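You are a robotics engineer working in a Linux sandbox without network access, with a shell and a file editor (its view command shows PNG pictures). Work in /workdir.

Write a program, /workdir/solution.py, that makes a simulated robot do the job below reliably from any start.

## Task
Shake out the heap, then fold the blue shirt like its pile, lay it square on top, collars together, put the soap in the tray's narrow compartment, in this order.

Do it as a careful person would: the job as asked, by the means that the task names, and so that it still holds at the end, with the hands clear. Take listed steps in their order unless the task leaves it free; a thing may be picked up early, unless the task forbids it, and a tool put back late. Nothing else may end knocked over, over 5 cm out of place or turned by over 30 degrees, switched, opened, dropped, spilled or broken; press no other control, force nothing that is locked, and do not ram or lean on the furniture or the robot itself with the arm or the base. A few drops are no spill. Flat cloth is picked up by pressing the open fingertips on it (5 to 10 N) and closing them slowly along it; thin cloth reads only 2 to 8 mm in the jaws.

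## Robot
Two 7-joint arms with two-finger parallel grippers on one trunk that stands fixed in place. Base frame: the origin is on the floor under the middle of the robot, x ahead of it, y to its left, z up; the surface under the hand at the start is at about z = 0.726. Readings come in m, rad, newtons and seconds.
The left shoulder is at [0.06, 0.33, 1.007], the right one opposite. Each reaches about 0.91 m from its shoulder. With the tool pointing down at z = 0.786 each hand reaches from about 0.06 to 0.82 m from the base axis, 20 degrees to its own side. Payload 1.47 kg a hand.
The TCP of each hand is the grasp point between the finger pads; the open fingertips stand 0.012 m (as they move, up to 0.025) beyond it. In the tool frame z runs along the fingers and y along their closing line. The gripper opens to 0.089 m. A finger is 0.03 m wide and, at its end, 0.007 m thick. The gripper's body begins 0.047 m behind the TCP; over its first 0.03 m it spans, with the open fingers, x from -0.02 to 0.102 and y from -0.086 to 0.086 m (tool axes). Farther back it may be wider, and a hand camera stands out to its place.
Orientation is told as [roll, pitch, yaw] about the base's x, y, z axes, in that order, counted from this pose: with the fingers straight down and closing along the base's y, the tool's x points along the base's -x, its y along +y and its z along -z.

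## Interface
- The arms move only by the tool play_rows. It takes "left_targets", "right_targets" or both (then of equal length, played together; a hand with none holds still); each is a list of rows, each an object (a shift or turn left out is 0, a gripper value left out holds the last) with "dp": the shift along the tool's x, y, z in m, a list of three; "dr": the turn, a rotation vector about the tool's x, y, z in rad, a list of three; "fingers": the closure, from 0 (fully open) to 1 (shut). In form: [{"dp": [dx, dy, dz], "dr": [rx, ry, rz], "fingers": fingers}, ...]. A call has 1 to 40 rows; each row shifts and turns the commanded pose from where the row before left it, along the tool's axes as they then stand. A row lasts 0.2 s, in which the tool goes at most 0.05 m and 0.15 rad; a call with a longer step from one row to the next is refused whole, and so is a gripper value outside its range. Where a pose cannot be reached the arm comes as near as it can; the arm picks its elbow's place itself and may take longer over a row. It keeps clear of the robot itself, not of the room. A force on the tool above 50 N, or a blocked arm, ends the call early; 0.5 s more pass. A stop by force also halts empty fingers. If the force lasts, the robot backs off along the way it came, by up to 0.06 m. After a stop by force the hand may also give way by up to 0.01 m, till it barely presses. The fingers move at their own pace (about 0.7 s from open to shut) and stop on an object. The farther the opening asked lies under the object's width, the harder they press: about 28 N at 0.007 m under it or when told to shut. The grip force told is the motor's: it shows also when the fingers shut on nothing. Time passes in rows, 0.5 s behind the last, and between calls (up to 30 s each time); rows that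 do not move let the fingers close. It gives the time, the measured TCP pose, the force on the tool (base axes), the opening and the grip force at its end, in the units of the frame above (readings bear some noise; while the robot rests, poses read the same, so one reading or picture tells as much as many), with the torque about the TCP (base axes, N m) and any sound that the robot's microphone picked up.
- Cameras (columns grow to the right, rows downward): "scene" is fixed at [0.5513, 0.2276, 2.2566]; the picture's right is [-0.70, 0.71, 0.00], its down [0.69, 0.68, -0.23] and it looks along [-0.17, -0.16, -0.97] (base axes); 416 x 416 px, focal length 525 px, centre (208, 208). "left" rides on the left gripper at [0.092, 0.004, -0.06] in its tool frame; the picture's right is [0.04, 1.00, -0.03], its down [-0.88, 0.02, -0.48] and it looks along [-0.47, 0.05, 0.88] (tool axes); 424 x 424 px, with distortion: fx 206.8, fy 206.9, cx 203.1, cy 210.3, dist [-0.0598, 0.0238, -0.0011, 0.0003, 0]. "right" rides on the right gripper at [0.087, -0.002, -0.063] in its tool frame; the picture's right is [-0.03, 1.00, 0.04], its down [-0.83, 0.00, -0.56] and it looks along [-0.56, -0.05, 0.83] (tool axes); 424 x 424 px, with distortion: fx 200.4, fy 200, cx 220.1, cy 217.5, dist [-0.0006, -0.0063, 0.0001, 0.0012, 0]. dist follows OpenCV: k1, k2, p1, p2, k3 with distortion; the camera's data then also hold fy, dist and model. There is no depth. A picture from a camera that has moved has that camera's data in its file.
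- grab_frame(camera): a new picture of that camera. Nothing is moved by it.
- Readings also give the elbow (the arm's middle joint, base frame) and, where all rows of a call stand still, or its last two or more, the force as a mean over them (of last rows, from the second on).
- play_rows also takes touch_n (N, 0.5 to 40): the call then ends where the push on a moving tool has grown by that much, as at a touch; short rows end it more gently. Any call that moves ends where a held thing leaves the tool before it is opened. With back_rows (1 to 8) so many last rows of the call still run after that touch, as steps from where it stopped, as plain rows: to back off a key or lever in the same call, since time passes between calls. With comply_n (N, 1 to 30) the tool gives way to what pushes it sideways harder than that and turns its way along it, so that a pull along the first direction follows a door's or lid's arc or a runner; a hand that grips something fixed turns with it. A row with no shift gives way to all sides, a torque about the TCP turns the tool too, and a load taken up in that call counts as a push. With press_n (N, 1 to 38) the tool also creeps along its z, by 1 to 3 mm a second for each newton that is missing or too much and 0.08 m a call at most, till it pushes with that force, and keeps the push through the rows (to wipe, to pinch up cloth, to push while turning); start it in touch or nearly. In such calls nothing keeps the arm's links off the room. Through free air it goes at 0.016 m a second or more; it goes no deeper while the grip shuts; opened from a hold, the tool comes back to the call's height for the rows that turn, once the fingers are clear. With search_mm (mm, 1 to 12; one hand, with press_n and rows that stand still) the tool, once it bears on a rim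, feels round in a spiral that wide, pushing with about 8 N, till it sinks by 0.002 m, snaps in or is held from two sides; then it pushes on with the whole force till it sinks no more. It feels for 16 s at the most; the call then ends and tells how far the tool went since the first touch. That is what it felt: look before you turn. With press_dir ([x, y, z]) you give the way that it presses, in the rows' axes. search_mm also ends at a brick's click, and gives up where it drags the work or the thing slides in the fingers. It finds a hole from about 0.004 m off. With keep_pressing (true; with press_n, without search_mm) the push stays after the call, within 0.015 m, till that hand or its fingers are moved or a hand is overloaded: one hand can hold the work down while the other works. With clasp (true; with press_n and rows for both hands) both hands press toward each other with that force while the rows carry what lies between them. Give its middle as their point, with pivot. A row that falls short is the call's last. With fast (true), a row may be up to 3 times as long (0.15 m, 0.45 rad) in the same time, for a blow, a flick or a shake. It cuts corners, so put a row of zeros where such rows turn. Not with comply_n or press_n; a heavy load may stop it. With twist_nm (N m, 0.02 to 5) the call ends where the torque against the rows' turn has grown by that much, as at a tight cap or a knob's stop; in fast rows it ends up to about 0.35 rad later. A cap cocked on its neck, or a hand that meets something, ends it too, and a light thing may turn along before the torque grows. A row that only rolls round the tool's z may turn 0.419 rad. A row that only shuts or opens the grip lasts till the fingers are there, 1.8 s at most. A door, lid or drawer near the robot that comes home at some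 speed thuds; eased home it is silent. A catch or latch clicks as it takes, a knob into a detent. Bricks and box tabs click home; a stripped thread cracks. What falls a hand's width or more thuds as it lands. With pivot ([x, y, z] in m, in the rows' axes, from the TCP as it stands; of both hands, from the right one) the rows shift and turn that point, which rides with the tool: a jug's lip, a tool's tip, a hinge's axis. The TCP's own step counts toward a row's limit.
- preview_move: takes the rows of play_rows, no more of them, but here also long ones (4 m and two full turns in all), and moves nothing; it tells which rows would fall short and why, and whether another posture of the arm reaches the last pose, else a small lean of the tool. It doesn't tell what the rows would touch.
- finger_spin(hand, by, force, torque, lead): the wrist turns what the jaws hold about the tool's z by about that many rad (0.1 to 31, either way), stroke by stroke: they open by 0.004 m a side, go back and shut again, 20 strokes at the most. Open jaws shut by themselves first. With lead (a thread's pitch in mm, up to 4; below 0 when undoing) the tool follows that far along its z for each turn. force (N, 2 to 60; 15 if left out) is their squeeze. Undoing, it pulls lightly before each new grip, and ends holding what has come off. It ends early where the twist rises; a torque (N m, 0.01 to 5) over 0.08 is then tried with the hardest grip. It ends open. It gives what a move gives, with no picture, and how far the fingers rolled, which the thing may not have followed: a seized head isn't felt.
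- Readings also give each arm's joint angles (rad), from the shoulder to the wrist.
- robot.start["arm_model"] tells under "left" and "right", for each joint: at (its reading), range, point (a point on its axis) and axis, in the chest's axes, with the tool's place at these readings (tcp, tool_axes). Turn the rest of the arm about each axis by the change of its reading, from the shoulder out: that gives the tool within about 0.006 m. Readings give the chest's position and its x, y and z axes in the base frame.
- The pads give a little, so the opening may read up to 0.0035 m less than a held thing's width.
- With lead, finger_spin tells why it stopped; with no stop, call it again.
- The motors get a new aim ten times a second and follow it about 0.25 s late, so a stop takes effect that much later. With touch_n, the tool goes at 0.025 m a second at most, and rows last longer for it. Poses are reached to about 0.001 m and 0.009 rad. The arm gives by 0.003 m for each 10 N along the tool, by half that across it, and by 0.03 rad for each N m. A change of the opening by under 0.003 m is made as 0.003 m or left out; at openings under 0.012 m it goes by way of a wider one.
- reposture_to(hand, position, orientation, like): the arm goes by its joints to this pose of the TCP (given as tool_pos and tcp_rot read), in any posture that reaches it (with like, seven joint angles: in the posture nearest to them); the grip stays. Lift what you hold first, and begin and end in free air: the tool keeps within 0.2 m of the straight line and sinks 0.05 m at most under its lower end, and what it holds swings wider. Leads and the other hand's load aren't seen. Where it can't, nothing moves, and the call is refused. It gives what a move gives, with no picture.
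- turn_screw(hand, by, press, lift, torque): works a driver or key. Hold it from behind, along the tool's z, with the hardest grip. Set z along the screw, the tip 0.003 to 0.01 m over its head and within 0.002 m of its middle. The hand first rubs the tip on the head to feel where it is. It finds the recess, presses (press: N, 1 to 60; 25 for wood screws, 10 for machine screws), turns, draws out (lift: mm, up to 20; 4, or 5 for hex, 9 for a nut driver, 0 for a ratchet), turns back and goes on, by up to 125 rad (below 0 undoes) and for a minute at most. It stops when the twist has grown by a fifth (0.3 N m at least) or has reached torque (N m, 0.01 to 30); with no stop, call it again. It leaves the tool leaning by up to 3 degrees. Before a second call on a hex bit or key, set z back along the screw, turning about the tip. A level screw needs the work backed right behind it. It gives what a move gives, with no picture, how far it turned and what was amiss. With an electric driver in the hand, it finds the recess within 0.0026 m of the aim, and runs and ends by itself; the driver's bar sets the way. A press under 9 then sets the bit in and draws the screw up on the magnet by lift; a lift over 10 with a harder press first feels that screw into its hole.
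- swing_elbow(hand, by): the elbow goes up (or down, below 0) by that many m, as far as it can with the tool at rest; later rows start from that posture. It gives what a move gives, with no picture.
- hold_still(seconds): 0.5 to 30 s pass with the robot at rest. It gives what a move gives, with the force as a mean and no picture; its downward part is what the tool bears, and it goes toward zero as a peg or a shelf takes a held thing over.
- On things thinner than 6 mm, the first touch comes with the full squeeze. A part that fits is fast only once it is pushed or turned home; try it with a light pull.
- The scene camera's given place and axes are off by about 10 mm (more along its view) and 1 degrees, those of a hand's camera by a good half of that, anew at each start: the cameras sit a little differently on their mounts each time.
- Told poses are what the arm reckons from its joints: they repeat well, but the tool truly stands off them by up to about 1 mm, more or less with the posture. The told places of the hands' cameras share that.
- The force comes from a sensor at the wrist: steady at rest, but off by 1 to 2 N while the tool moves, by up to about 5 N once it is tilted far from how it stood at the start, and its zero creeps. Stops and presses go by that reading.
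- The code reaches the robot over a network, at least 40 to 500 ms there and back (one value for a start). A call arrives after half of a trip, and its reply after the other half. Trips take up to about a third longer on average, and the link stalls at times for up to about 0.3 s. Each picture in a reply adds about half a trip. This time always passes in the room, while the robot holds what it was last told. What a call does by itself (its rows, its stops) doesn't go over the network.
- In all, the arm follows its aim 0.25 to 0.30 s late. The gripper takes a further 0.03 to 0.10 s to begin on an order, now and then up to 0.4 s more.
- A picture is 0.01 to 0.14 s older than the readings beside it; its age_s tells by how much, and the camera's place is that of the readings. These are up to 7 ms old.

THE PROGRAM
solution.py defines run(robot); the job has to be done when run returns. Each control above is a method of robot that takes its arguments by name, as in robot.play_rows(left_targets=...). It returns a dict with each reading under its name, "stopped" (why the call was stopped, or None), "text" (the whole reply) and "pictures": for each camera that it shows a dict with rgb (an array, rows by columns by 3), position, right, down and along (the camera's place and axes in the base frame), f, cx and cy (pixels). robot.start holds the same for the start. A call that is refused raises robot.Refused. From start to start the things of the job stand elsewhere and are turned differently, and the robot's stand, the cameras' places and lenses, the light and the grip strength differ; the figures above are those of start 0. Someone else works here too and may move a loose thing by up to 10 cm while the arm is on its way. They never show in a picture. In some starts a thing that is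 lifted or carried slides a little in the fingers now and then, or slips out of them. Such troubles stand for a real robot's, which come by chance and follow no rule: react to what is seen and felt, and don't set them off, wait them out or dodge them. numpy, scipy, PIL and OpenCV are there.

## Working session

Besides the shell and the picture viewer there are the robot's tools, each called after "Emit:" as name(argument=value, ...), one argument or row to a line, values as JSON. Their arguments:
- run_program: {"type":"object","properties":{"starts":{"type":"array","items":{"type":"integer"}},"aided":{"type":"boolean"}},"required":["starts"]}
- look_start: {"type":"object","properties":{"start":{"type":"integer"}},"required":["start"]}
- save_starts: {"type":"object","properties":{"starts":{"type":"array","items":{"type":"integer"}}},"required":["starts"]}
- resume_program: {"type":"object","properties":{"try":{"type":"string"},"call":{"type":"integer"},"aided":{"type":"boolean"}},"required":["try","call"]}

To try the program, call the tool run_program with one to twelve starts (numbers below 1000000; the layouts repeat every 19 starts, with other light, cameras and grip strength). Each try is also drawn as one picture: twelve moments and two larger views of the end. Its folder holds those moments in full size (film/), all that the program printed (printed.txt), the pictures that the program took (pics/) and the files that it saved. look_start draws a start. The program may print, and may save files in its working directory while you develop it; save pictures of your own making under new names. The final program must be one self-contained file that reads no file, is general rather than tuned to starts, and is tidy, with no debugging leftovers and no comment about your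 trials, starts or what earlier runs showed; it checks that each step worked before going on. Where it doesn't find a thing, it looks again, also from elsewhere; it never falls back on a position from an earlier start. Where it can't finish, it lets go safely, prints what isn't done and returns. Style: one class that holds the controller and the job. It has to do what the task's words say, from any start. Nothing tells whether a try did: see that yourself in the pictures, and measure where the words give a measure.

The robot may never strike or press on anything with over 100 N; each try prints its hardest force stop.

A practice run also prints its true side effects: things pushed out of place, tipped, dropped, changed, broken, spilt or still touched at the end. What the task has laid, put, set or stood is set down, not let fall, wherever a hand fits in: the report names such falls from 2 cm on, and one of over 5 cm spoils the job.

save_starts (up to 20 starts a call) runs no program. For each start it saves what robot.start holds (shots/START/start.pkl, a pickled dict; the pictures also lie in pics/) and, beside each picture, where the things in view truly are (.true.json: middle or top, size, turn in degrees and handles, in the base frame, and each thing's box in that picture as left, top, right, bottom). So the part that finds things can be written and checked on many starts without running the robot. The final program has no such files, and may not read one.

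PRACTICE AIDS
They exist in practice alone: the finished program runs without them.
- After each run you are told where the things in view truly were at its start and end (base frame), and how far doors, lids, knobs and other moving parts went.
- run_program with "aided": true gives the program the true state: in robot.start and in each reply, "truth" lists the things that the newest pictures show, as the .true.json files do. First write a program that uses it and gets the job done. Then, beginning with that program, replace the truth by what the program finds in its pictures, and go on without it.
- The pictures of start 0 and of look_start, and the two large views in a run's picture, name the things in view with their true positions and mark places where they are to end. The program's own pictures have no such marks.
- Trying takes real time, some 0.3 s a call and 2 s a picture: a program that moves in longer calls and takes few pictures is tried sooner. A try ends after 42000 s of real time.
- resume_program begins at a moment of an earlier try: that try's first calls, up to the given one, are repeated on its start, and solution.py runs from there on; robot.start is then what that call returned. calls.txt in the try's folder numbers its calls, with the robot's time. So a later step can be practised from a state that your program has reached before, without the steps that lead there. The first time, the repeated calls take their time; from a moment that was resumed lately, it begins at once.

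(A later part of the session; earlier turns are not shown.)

```bash
cd /workdir && cat runs/019_start15/log.txt | cut -c1-220; ls runs/019_start15 runs/019_start15/*/; cat dbg/mix.py dbg/survey.py; python3 dbg/mix.py 3 620 '019*/v*.png::'
```

```text
[1] repo 3s t=71.0  r:[ 0.1   -0.301  0.419] w=62.3 F=[-0.4  0.3 -0.2]
[2] repo 2s t=73.7  l:[0.15 0.2  0.4 ] w=61.6 F=[0.8 0.1 0.1]
[3] play 5s t=80.2  l:[0.151 0.379 0.199] w=50.2 F=[-0.3 -0.  -0.2]
[4] repo 2s t=83.0  l:[0.25  0.306 0.15 ] w=50.5 F=[2.  0.3 1.1]
[5] play 5s t=85.7  l:[0.3   0.31  0.056] w=6.5 F=[ 1.8 -0.2  3.2]
[6] play 13s t=88.9  l:[0.6   0.309 0.057] w=6.5 F=[0.4 0.7 2.7]
[7] play 2s t=91.1  l:[0.398 0.303 0.197] w=30.0 F=[-0.2  0.7 -0.6]
[8] play 7s t=93.9  l:[ 0.083 -0.076  0.004] w=40.3 F=[-1.2  0.4  5.9] r:[ 0.421 -0.073  0.002] w=40.3 F=[0.1 0.6 2.4]
[9] play 13s t=95.2  l:[ 0.084 -0.076  0.004] w=40.3 F=[-1.7  1.6  7.9] r:[ 0.421 -0.073  0.001] w=40.3 F=[-1.6  0.3  4.4]
[10] play 86s t=101.5  l:[ 0.084 -0.076  0.004] w=3.0 F=[-1.2  0.1  9.1] r:[ 0.422 -0.074  0.002] w=4.6 F=[0.5 0.5 4.2]
[11] play 44s t=105.4  l:[0.254 0.352 0.626] w=3.0 F=[ 1.2 -0.2  0. ] r:[ 0.253 -0.175  0.627] w=4.2 F=[-0.4  1.  -0.8]
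[12] play 16s t=106.6  l:[0.25  0.367 0.63 ] w=3.0 F=[ 1.6 -1.3 -0.3] r:[ 0.25  -0.187  0.63 ] w=4.2 F=[-0.5  2.7 -0.7]
[13] play 63s t=111.8  l:[0.    0.369 0.016] w=2.7 F=[ 0.4 -1.6  0.4] r:[-0.002 -0.19   0.016] w=4.2 F=[0.7 0.9 1.6]
[14] play 27s t=116.7  l:[0.124 0.16  0.478] w=88.9 F=[1.  1.  0.3] r:[ 0.102 -0.399  0.42 ] w=35.0 F=[-0.3  0.5 -0.1]
[15] repo 2s t=119.3  l:[0.124 0.159 0.479] w=88.9 F=[1.3 0.4 0.1]
[16] pic left [43, -16, 1] [3, -19, 2] [10, 29, 1] [44, 35, 1] [8, 45, 0] 0.78
[0.243 0.41 ] [ 0.394 -0.138]
[17] play 8s t=123.1  l:[0.243 0.411 0.002] w=39.5 F=[-1.3  0.2  4.8] r:[ 0.396 -0.139  0.002] w=39.9 F=[-0.9  0.   2.4]
[18] play 13s t=124.3  l:[0.243 0.411 0.002] w=39.9 F=[-3.3  0.5  8.5] r:[ 0.396 -0.139  0.001] w=39.9 F=[-2.6  0.2  6.7]
[19] play 75s t=130.7  l:[0.245 0.41  0.002] w=4.9 F=[-0.2 -0.2  8.8] r:[ 0.397 -0.138  0.002] w=6.1 F=[-0.3  1.2  6.3]
[20] play 36s t=134.4  l:[0.249 0.363 0.625] w=4.6 F=[ 1.4 -0.5 -0.1] r:[ 0.249 -0.185  0.627] w=4.6 F=[-0.6  1.6 -0.7]
[21] play 11s t=135.6  l:[0.251 0.376 0.631] w=4.6 F=[ 1.3 -2.1 -0.3] r:[ 0.251 -0.196  0.631] w=4.6 F=[-0.4  3.4 -0.7]
[22] play 50s t=140.6  l:[0.002 0.383 0.016] w=4.6 F=[ 0.5 -2.9  0.1] r:[ 0.001 -0.204  0.016] w=4.6 F=[0.6 2.7 1.5]
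[23] play 23s t=145.7  l:[0.12  0.158 0.478] w=88.9 F=[0.9 0.8 0.4] r:[ 0.103 -0.396  0.419] w=35.3 F=[-0.5  0.4  0.1]
[24] pic left [3, -19, 3] [39, -23, 0] [49, 29, 1] [14, 27, 1] [14, 43, 0] 0.8
[0.273 0.382] [ 0.296 -0.204]
[25] play 7s t=149.2  l:[0.274 0.383 0.002] w=45.6 F=[-0.7  0.1  2.6] r:[ 0.297 -0.203  0.001] w=45.6 F=[-1.3  0.   3.5]
[26] play 11s t=150.4  l:[0.275 0.383 0.001] w=46.0 F=[-2.4  0.2  7. ] r:[ 0.297 -0.203  0.001] w=45.6 F=[-1.9 -0.2  6.6]
[27] play 46s t=154.0  l:[0.276 0.382 0.002] w=3.4 F=[-0.2 -0.4  6.4] r:[ 0.298 -0.203  0.002] w=4.6 F=[0.1 0.  7. ]
[28] play 38s t=157.2  l:[0.252 0.478 0.544] w=3.4 F=[ 1.1 -0.4 -0.6] r:[ 0.252 -0.132  0.547] w=4.2 F=[-0.4  1.6 -0.7]
[29] play 12s t=158.4  l:[0.251 0.489 0.55 ] w=3.4 F=[ 1.2 -2.5 -0.6] r:[ 0.249 -0.139  0.55 ] w=4.2 F=[-0.   3.5 -0.7]
[30] play 49s t=163.4  l:[0.401 0.494 0.018] w=3.4 F=[-0.2 -3.7  0. ] r:[ 0.404 -0.142  0.017] w=4.2 F=[-0.4  3.9  0.5]
[31] play 19s t=168.7  l:[0.121 0.159 0.479] w=88.9 F=[1.3 0.6 0.3] r:[ 0.1   -0.399  0.423] w=35.0 F=[-0.4  0.4 -0.2]
[32] pic left [7, -14, 1] [38, -11, 0] [26, 38, 0] [-3, 36, 0] [31, 53, 0] 0.72
[0.14 0.46] [ 0.14  -0.114]
[33] play 7s t=172.2  l:[0.139 0.46  0.001] w=45.6 F=[-1.5 -0.1  3.9] r:[ 0.14  -0.112  0.001] w=45.2 F=[-0.8 -0.1  3.9]
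[34] play 31s t=175.2  l:[0.14  0.459 0.003] w=3.4 F=[-0.4 -0.1  6.4] r:[ 0.142 -0.112  0.003] w=4.2 F=[-0.3  0.6  5.1]
[35] play 45s t=179.3  l:[0.138 0.474 0.013] w=3.4 F=[ 0.2 -1.5 -0.1] r:[ 0.138 -0.129  0.013] w=4.2 F=[0.1 1.2 0.1]
[36] play 31s t=184.1  l:[0.12  0.159 0.48 ] w=88.9 F=[1.1 0.9 0.1] r:[ 0.102 -0.4    0.42 ] w=35.3 F=[-0.4  0.7  0.1]
[37] pic left [25, -20, 0] [38, -11, 0] [25, 38, 0] [25, 33, 1] [23, 47, 0] 0.52
[38] play 9s t=188.2  l:[0.169 0.144 0.006] w=40.3 F=[-0.3  0.4  1.5] r:[0.403 0.144 0.007] w=40.3 F=[-2.1 -0.2  6.8]
[39] play 13s t=189.5  l:[0.169 0.144 0.005] w=40.3 F=[-1.7  1.2  6.1] r:[0.403 0.144 0.006] w=40.3 F=[-1.8 -0.3  7.9]
[40] play 88s t=195.9  l:[0.17  0.144 0.006] w=3.4 F=[0.8 0.5 4.3] r:[0.404 0.143 0.008] w=4.9 F=[ 1.2 -0.8  7.5]
[41] play 60s t=201.2  l:[0.17  0.145 0.027] w=2.7 F=[ 0.2  0.4 -0.1] r:[0.397 0.144 0.024] w=4.9 F=[-0.5  0.5  0.3]
[42] play 25s t=205.2  l:[0.121 0.161 0.48 ] w=88.9 F=[ 1.2  1.2 -0.3] r:[ 0.1   -0.402  0.417] w=35.0 F=[-0.1  0.5 -0.1]
[43] repo 1s t=207.6  r:[ 0.1   -0.402  0.417] w=35.0 F=[-0.5 -0.  -0.1]
[44] pic left [25, 8, 1] [40, 17, 0] [25, 37, 0] [25, 32, 1] [23, 46, 0] 0.32
[45] play 3s t=211.9  r:[ 0.034 -0.427 -0.004] w=88.9 F=[ 2.7 -0.6 -1.5]
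[46] play 9s t=215.5  r:[ 0.279 -0.439 -0.004] w=89.3 F=[-2.5 -1.2  4.7]
[47] play 2s t=217.6  r:[ 0.282 -0.438  0.147] w=88.5 F=[-0.6 -0.3 -0.2]
[48] pic left [25, 8, 1] [40, 17, 0] [25, 37, 0] [25, 32, 1] [23, 46, 0] 0.32
[ 0.289 -0.147] 0.0
[49] play 10s t=221.5  l:[0.177 0.157 0.012] w=40.3 F=[-0.5  0.8  3. ] r:[0.428 0.157 0.015] w=40.3 F=[-1.7 -0.1  6. ]
[50] play 15s t=222.7  l:[0.177 0.156 0.01 ] w=40.7 F=[-0.6  1.2  5.2] r:[0.427 0.157 0.015] w=40.3 F=[-1.8 -0.2  7.2]
[51] play 96s t=229.1  l:[0.178 0.156 0.01 ] w=4.9 F=[1.5 0.4 2.9] r:[0.427 0.157 0.012] w=4.2 F=[-1.2  0.7  5. ]
[52] play 51s t=232.9  l:[ 0.166 -0.09   0.078] w=2.3 F=[ 0.9 -0.2 -0.6] r:[ 0.411 -0.093  0.079] w=3.4 F=[-0.5  1.  -0.2]
[53] pic scene [25, 7, 1] [41, 11, 0] [25, 14, 4] [25, 8, 5] [24, 21, 0] 0.29
[54] play 53s t=237.0  l:[ 0.165 -0.314  0.065] w=2.3 F=[ 1.2 -0.6  4.7] r:[ 0.413 -0.313  0.061] w=3.4 F=[-0.5  0.6  0.3]
[55] play 49s t=242.7  l:[ 0.123 -0.003  0.478] w=88.5 F=[0.8 1.5 0. ] r:[ 0.101 -0.402  0.421] w=35.0 F=[-0.5  0.5  0.1]
[56] repo 2s t=246.4  l:[ 0.124 -0.003  0.478] w=88.5 F=[0.7 0.8 0. ]
[57] pic left [24, 1, 5] [41, -8, 6] [25, -9, 6] [24, -14, 7] [23, -1, 6] 0.3
[58] pic scene [24, 1, 5] [41, -8, 6] [25, -9, 6] [24, -14, 7] [23, -1, 6] 0.3
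[59] pic right [24, 1, 5] [41, -8, 6] [25, -9, 6] [24, -14, 7] [23, -1, 6] 0.3
[ 0.284 -0.186] 1.5533430342749532
[60] play 3s t=252.1  r:[ 0.279 -0.439 -0.005] w=88.9 F=[-2.1  4.2  1.1]
[61] play 36s t=255.7  r:[ 0.034 -0.424 -0.005] w=88.9 F=[-0.2  0.1 -2.3]
[62] play 8s t=257.9  r:[ 0.033 -0.426  0.151] w=88.9 F=[-0.2  0.4  0.1]
[63] repo 2s t=261.7  r:[ 0.2  -0.4   0.36] w=88.5 F=[-0.6  0.1 -0.2]
[64] pic right [49, -37, 5] [40, -55, 6] [39, -39, 6] [33, -38, 7] [47, -36, 6] 0.31
runs/019_start15:
calls.txt
film
film.png
hist.pkl
log.txt
pics
printed.txt
solution.py
v016.png
v024.png
v032.png
v037.png
v044.png
v048.png
v057.png

runs/019_start15/film/:
00_66s.png
01_74s.png
02_86s.png
03_102s.png
04_119s.png
05_141s.png
06_169s.png
07_189s.png
08_212s.png
09_233s.png
10_248s.png
11_263s.png

runs/019_start15/pics/:
041_scene.json
041_scene.png
064_left.json
064_left.png
074_left.json
074_left.png
085_left.json
085_left.png
091_left.json
091_left.png
100_left.json
100_left.png
105_left.json
105_left.png
111_scene.json
111_scene.png
116_left.json
116_left.png
117_scene.json
117_scene.png
118_right.json
118_right.png
124_right.json
124_right.png
import sys,glob,cv2,numpy as np,os
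# mix.py cols size file-globs (relative to runs/)
cols=int(sys.argv[1]); S=int(sys.argv[2]); ims=[]
for a in sys.argv[3:]:
    a,_,sl=a.partition(':')
    fs=sorted(glob.glob('/workdir/runs/'+a))
    if sl: fs=eval(f'fs[{sl}]'); fs=[fs] if isinstance(fs,str) else fs
    for f in fs:
        im=cv2.imread(f); im=cv2.resize(im,(S,S*im.shape[0]//im.shape[1]),interpolation=cv2.INTER_CUBIC if S>im.shape[1] else cv2.INTER_AREA)
        cv2.putText(im,f.split('/')[3][9:]+':'+os.path.basename(f)[:5],(3,15),0,0.5,(0,255,255),1); ims.append(im)
H=max(i.shape[0] for i in ims); ims=[np.pad(i,((0,H-i.shape[0]),(0,0),(0,0))) for i in ims]
while len(ims)%cols: ims.append(ims[0]*0)
cv2.imwrite('/workdir/dbg/t.png',np.vstack([np.hstack(ims[i:i+cols]) for i in range(0,len(ims),cols)]))
import pickle,glob,sys,numpy as np,cv2
sys.path.insert(0,'/workdir/dbg')
from util import *
def load(i):
    d=glob.glob(f'/workdir/runs/01[23]_start{i}')[0]
    h=pickle.load(open(d+'/hist.pkl','rb'))
    st=pickle.load(open(f'/workdir/shots/{i}/start.pkl','rb'))
    pics=[(c,st['pictures'][c]) for c in ('left','right')]; truth={}
    for n,k,r,f in h:
        if n=='grab_frame':
            pics.append((k['camera'],r['pictures'][k['camera']]))
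            for t in r.get('truth') or []:
                m=t['name']
                if m!='folded blue shirt' or m not in truth or t['centre'][2]>truth[m]['centre'][2]-.005: truth[m]=t
    return st,pics,truth
if __name__=='__main__':
    i=int(sys.argv[1]); st,pics,truth=load(i)
    for t in truth.values(): print(t)
    print({k:v for k,v in pics[2][1].items() if k!='rgb'})
    ims=[p['rgb'][...,::-1] for c,p in pics]
    cv2.imwrite('/workdir/dbg/t.png',np.vstack([np.hstack(ims[0::2]),np.hstack(ims[1::2])]))
```

View /workdir/dbg/t.png

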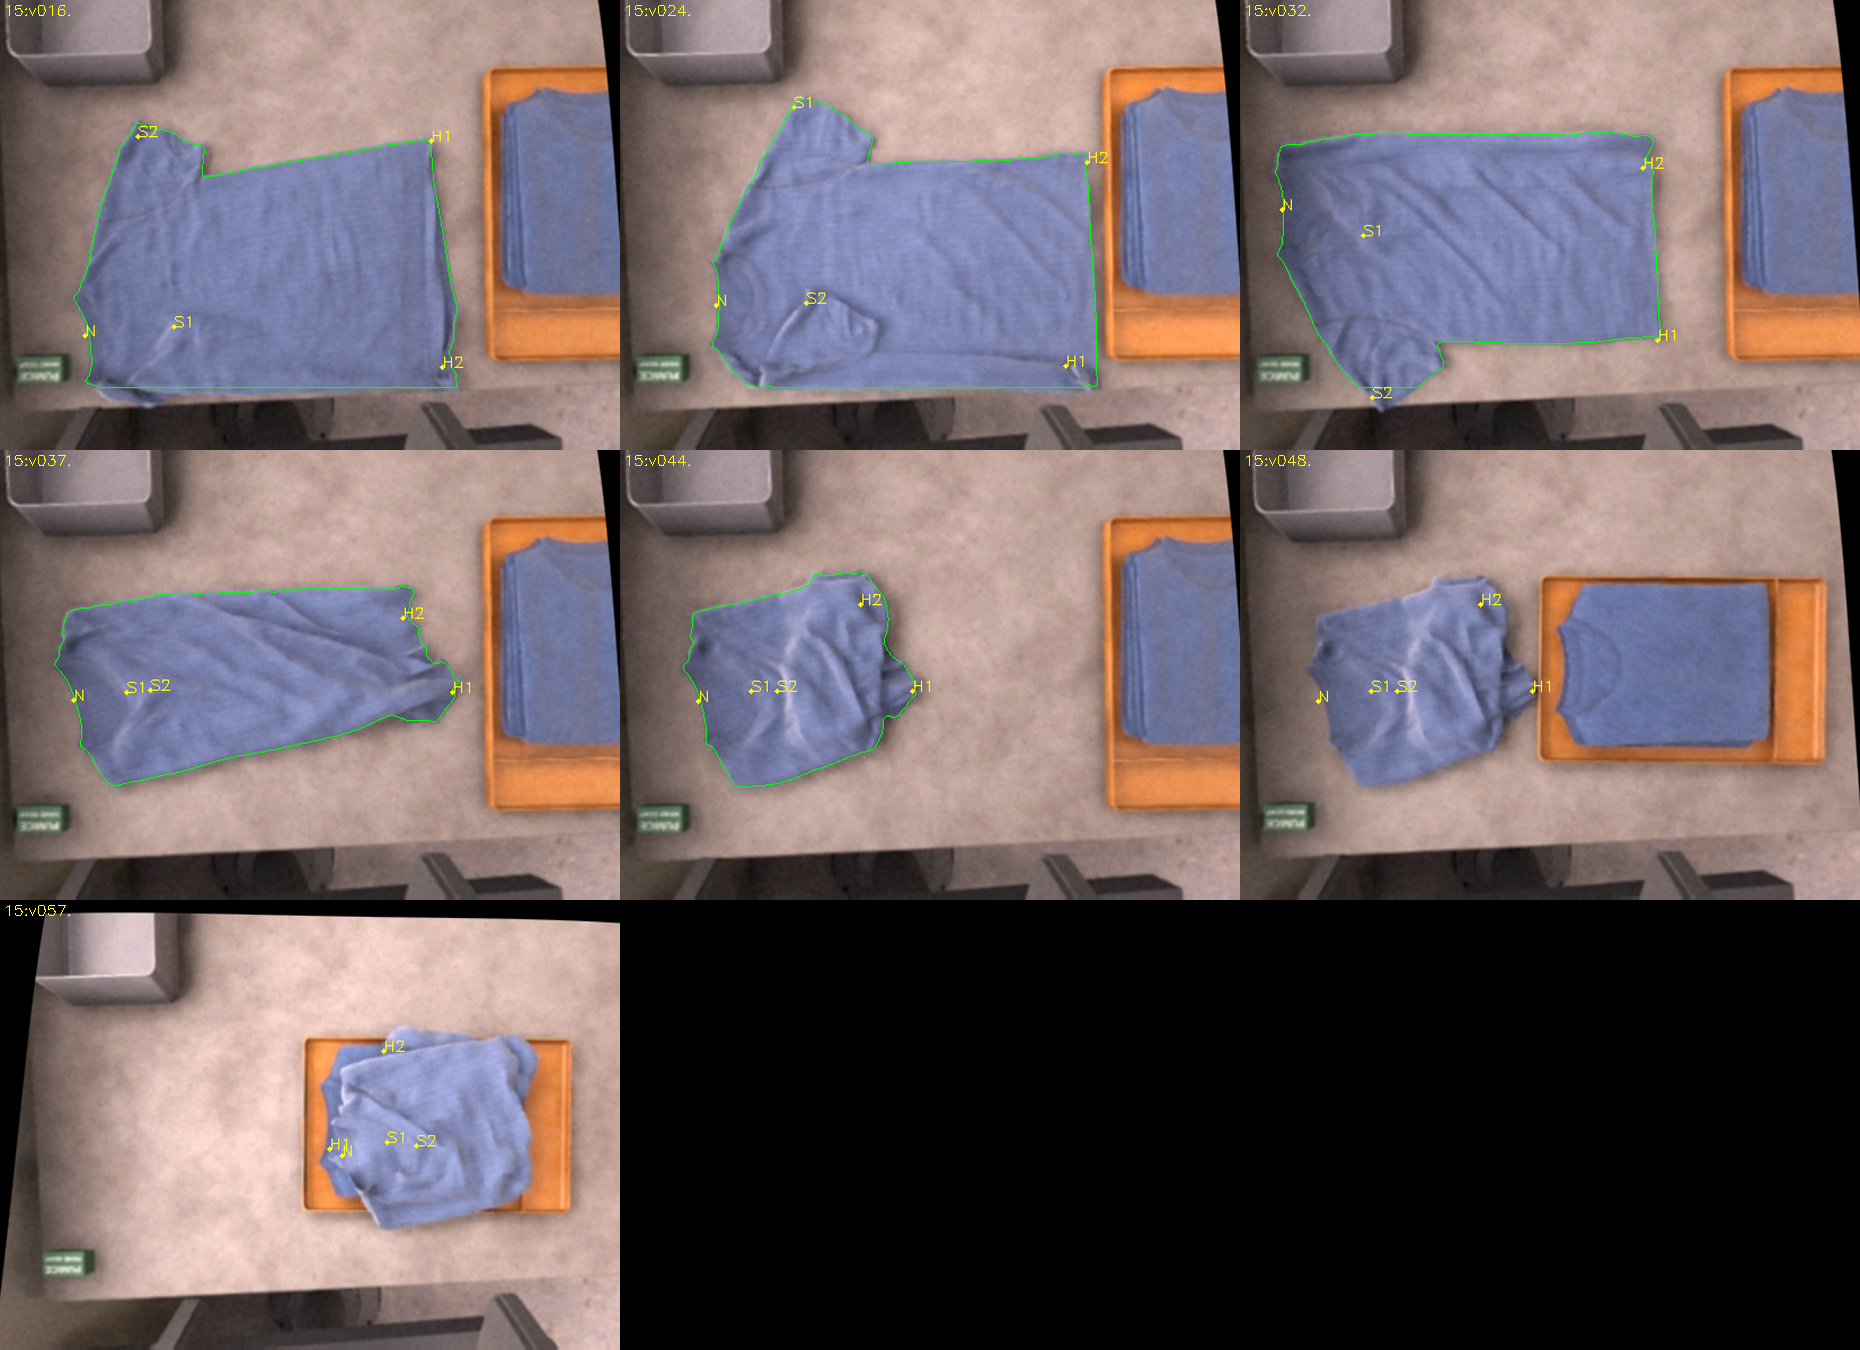

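```bash
cd /workdir && ls dev/old; for r in 007 008 009 010 011 014 015 016 017 018; do echo $r $(ls runs/${r}_start15/ | grep -v -e calls -e film -e hist -e pics -e printed -e solution| tr '\n' ' '); done; python3 dbg/mix.py 5 380 '014*/v*.png::' '016*/v*.png::' '017*/v*.png::' '018*/v*.png::'
```

```text
a_head.py
b_ctrl.py
e1.py
e10.py
e2.py
e3.py
e4.py
e5.py
e6.py
e7.py
e8.py
e9.py
f15.py
lib.py
007 log.txt v003.png v011.png v012.png v013.png v015.png
008 log.txt v011.png v017.png
009 log.txt v005.png v010.png
010 log.txt v005.png v010.png v018.png
011 log.txt v011.png v017.png v022.png
014 log.txt v021.png v036.png v049.png v058.png
015 log.txt v017.png v025.png v035.png v042.png
016 log.txt v001.png v009.png v015.png v025.png
017 log.txt v015.png v024.png v032.png v038.png v045.png v054.png
018 log.txt v001.png
```

View /workdir/dbg/t.png

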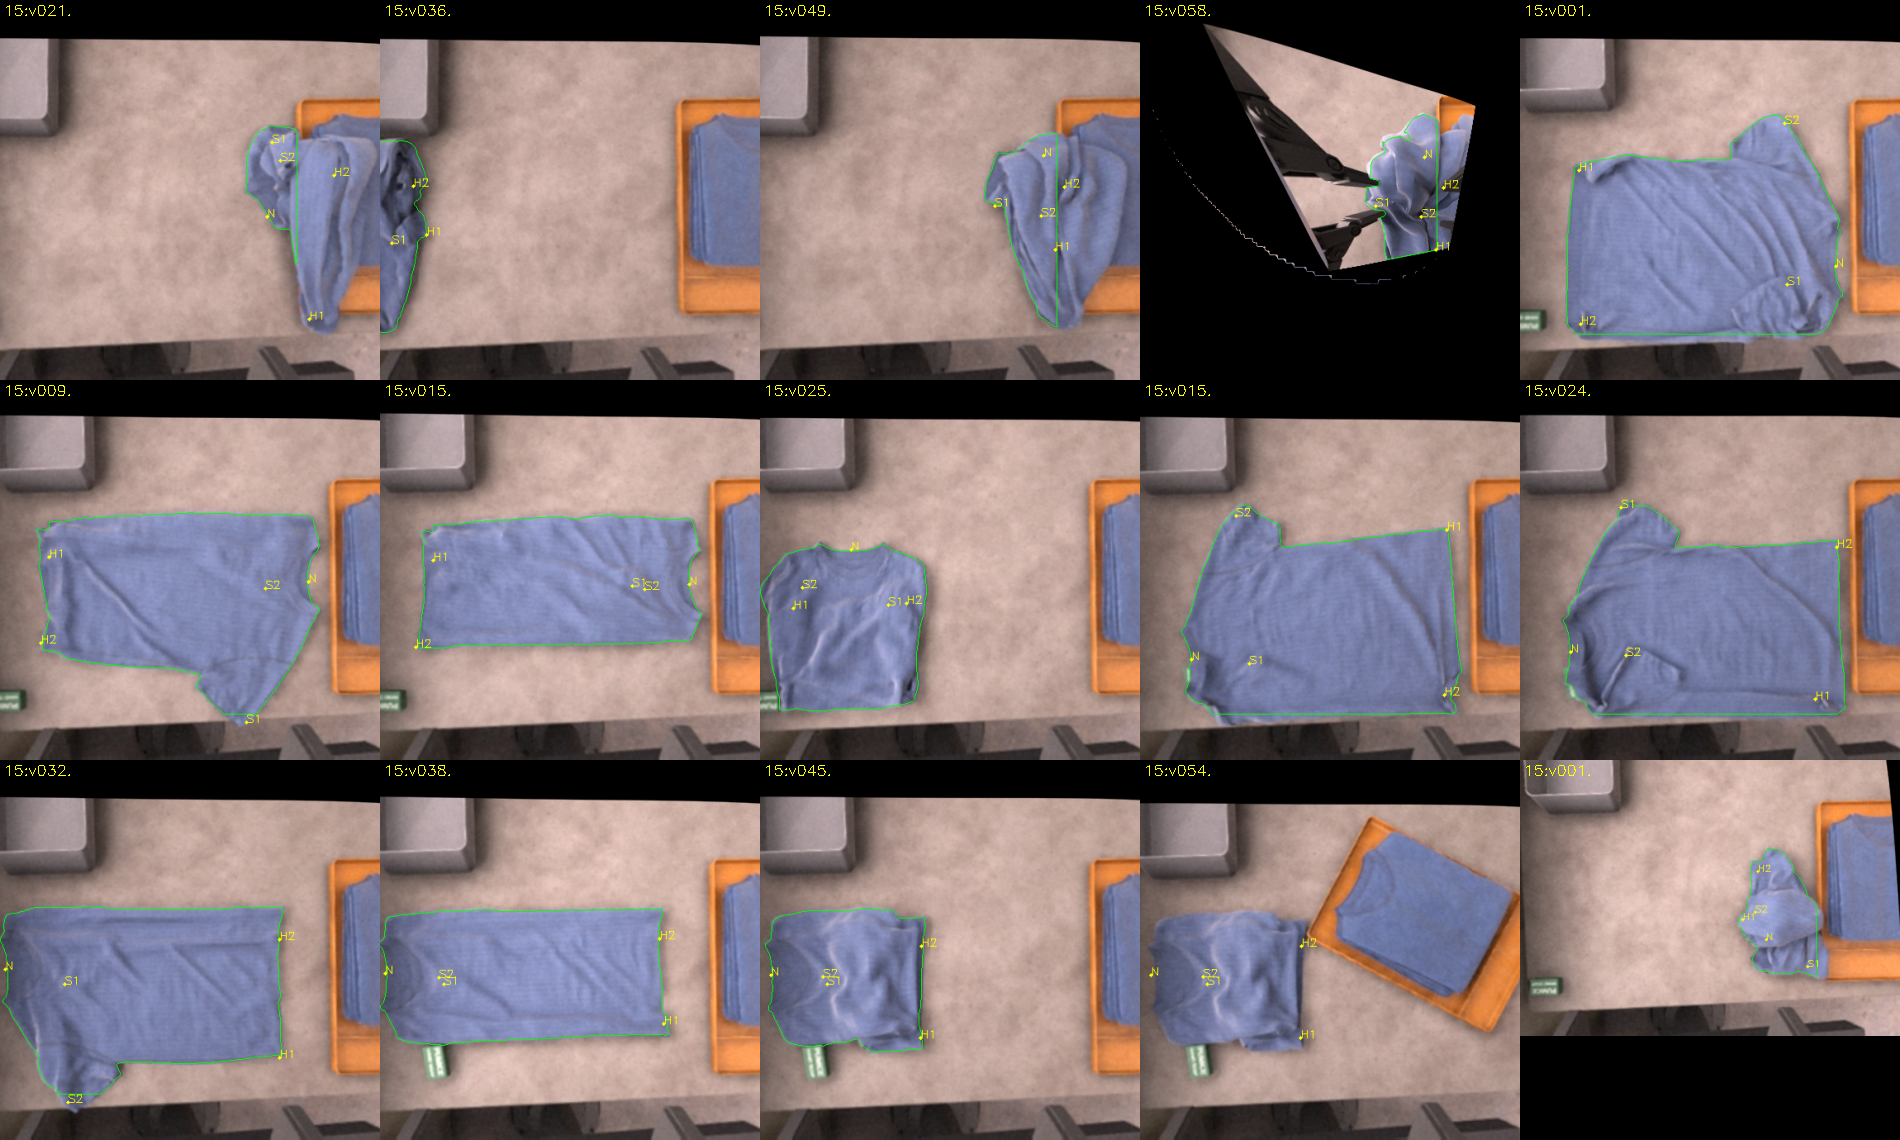

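```bash
cd /workdir && python3 dbg/mix.py 5 380 '008*/v*.png::' '009*/v*.png::' '010*/v*.png::' '011*/v*.png::' '015*/v*.png::'; for e in 7 8 9; do cat dev/old/e$e.py; echo; done | cut -c1-260; tail -30 runs/019_start15/printed.txt
```

```text
def experiment(c):
    frame15(c); m = .02
    c.reposture('right', [.15,-.2,.5], 0, [.4,0]); c.reposture('left', [.15,.2,.5], 0, [.4,0])
    c.picture('left'); K = c.keys()
    qpinch(c, {'left': (K[0,:2]+[-.018,0], -np.pi/2), 'right': (K[1,:2]+[-.018,.018], -np.pi/2)}, .16)
    s = .425
    c.move({h: dict(at=c.place(h)+[-.03,0,.2]) for h in HANDS}, P(.25, s, .72, 1.0, m), P(.02, s, .70, 1.0, m, speed=.25))
    c.picture('scene')
    c.move(P(.12, s, .62, .8, m), P(.51, s, .24, .3, m), P(.38, s, .29, 0, m), P(.16, s, .13, 0, m), P(.09, s, .04, 0, m), speed=.3)
    c.picture('scene')
    letgo(c); raw(c, 'left'); K = c.keys()
    S = {h: K[2+np.argmax(SIDE[h]*K[2:4,1])] for h in HANDS}
    mid = (K[0,1]+K[1,1])/2
    g = {h: (S[h][:2]+[.03, -SIDE[h]*.03], 0) for h in HANDS}
    at = lambda z: {h: dict(at=[*p, z], yaw=y, gap=.035) for h, (p, y) in g.items()}
    qpinch(c, g, floor={h: max(S[h][2]-.005, 0) for h in HANDS})
    for h in ('right', 'left'):
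        p = g[h][0]; line = mid+SIDE[h]*.14; r = p[1]-line
        legs = [{h: dict(at=[p[0], line+r*np.cos(a), .04+.75*abs(r)*np.sin(a)])} for a in np.radians([35, 75, 115, 150, 180])]
        c.move(*legs, {h: dict(gap=.035)}, {h: dict(at=[p[0], line-r, .12])}, {h: dict(at=[p[0], SIDE[h]*.25, .2]), 'speed': .5}, speed=.25)
    letgo(c); raw(c, 'left'); c.picture('scene')

def sidefold(c, side, far, near, line, yaw):
    a, b = ('left', 'right') if side > 0 else ('right', 'left')
    g = {a: (far, yaw), b: (near, side*.7)}
    qpinch(c, g, .14)
    legs = []
    for t in np.radians([45, 90, 135, 180]):
        legs.append({h: dict(at=[p[0], line+(p[1]-line)*np.cos(t), .047+.9*abs(p[1]-line)*np.sin(t)], yaw=y if h==a else y*np.cos(t)) for h, (p, y) in g.items()})
    c.move(*legs, speed=.15)
    letgo(c); raw(c, 'left')
def experiment(c):
    frame15(c)
    sidefold(c, 1, [.355, .262], [.135, .268], .175, -1.2)
    sidefold(c, -1, [.358, -.198], [.135, -.222], -.11, 0)
    c.picture('scene')
    m = .033
    qpinch(c, {'left': ([.358, m+.105], -np.pi/2), 'right': ([.358, m-.105], np.pi/2)})
    s = .212
    c.move(P(.34, s, .12, 0, m), P(.33, s, .30, .2, m), P(.38, s, .43, .5, m), P(.42, s, .42, .6, m, speed=.08), speed=.2)
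    c.picture('scene')
    c.move(P(.33, s, .35, .4, m), P(.12, s, .16, 0, m), P(.05, s, .045, 0, m), speed=.2)
    letgo(c); raw(c, 'left'); c.picture('scene')

def look(c, dirs, inset):
    pic = c.picture('left'); cloth = c.cloth_in(pic)
    g = {h: c.corner(cloth, [dirs[0], SIDE[h]*dirs[1]], inset) for h in HANDS}
    c.show(pic, cloth, [p for p, w in g.values()]); c.log(g); return g
def arc(h, p, line, top=.9): return [{h: dict(at=[p[0], line+(p[1]-line)*np.cos(t), .045+top*abs(p[1]-line)*np.sin(t)])} for t in np.radians([45, 90, 135, 180])]
def experiment(c):
    frame15(c); m = .045
    c.reposture('right', [.15,-.2,.4], 0, [.4,0])
    qpinch(c, {'left': ([-.005, .21], 0), 'right': ([.008, -.19], 0)}, gap=.04)
    s = .40
    c.move(P(.05, s, .2), P(.2, s, .74, 1.0, m), P(-.01, s, .70, 1.0, m, speed=.2))
    c.picture('scene')
    c.move(P(.09, s, .62, .8, m), P(.49, s, .23, .3, m), P(.34, s, .16, 0, m), P(.50, s, .07, 0, m), speed=.3)
    c.picture('scene')
    for h in ('right', 'left'):
        p = c.place(h); line = m+SIDE[h]*.125
        c.move(*arc(h, p, line), {h: dict(gap=.035)}, {h: dict(at=[p[0]-.03, 2*line-p[1], .12])}, {h: dict(at=[.25, m+SIDE[h]*.25, .3]), 'speed': .5}, speed=.2)
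    letgo(c); g = look(c, (-.35, .9), .028); mid = c.keys()[4][1]
    qpinch(c, {h: (p, SIDE[h]*.4) for h, (p, w) in g.items()}, gap=.04)
    for h in ('right', 'left'):
        p = g[h][0]; line = mid+SIDE[h]*.14
        c.move(*arc(h, p, line, .8), {h: dict(gap=.035)}, {h: dict(at=[p[0], 2*line-p[1], .12])}, {h: dict(at=[p[0], m+SIDE[h]*.25, .25]), 'speed': .5}, speed=.22)
    letgo(c); g = look(c, (.9, .45), .03)
    qpinch(c, {h: (p, -SIDE[h]*.6) for h, (p, w) in g.items()}, gap=.045)
    s = g['left'][0][1]-g['right'][0][1]; u0 = c.keys()[4][0]-.02
    c.move(P(u0+.52, s, .21, .3, mid), P(u0+.40, s, .29, 0, mid), P(u0+.18, s, .15, 0, mid), P(u0+.11, s, .05, 0, mid), speed=.22)
    letgo(c); look(c, (.7, .7), .03)
```

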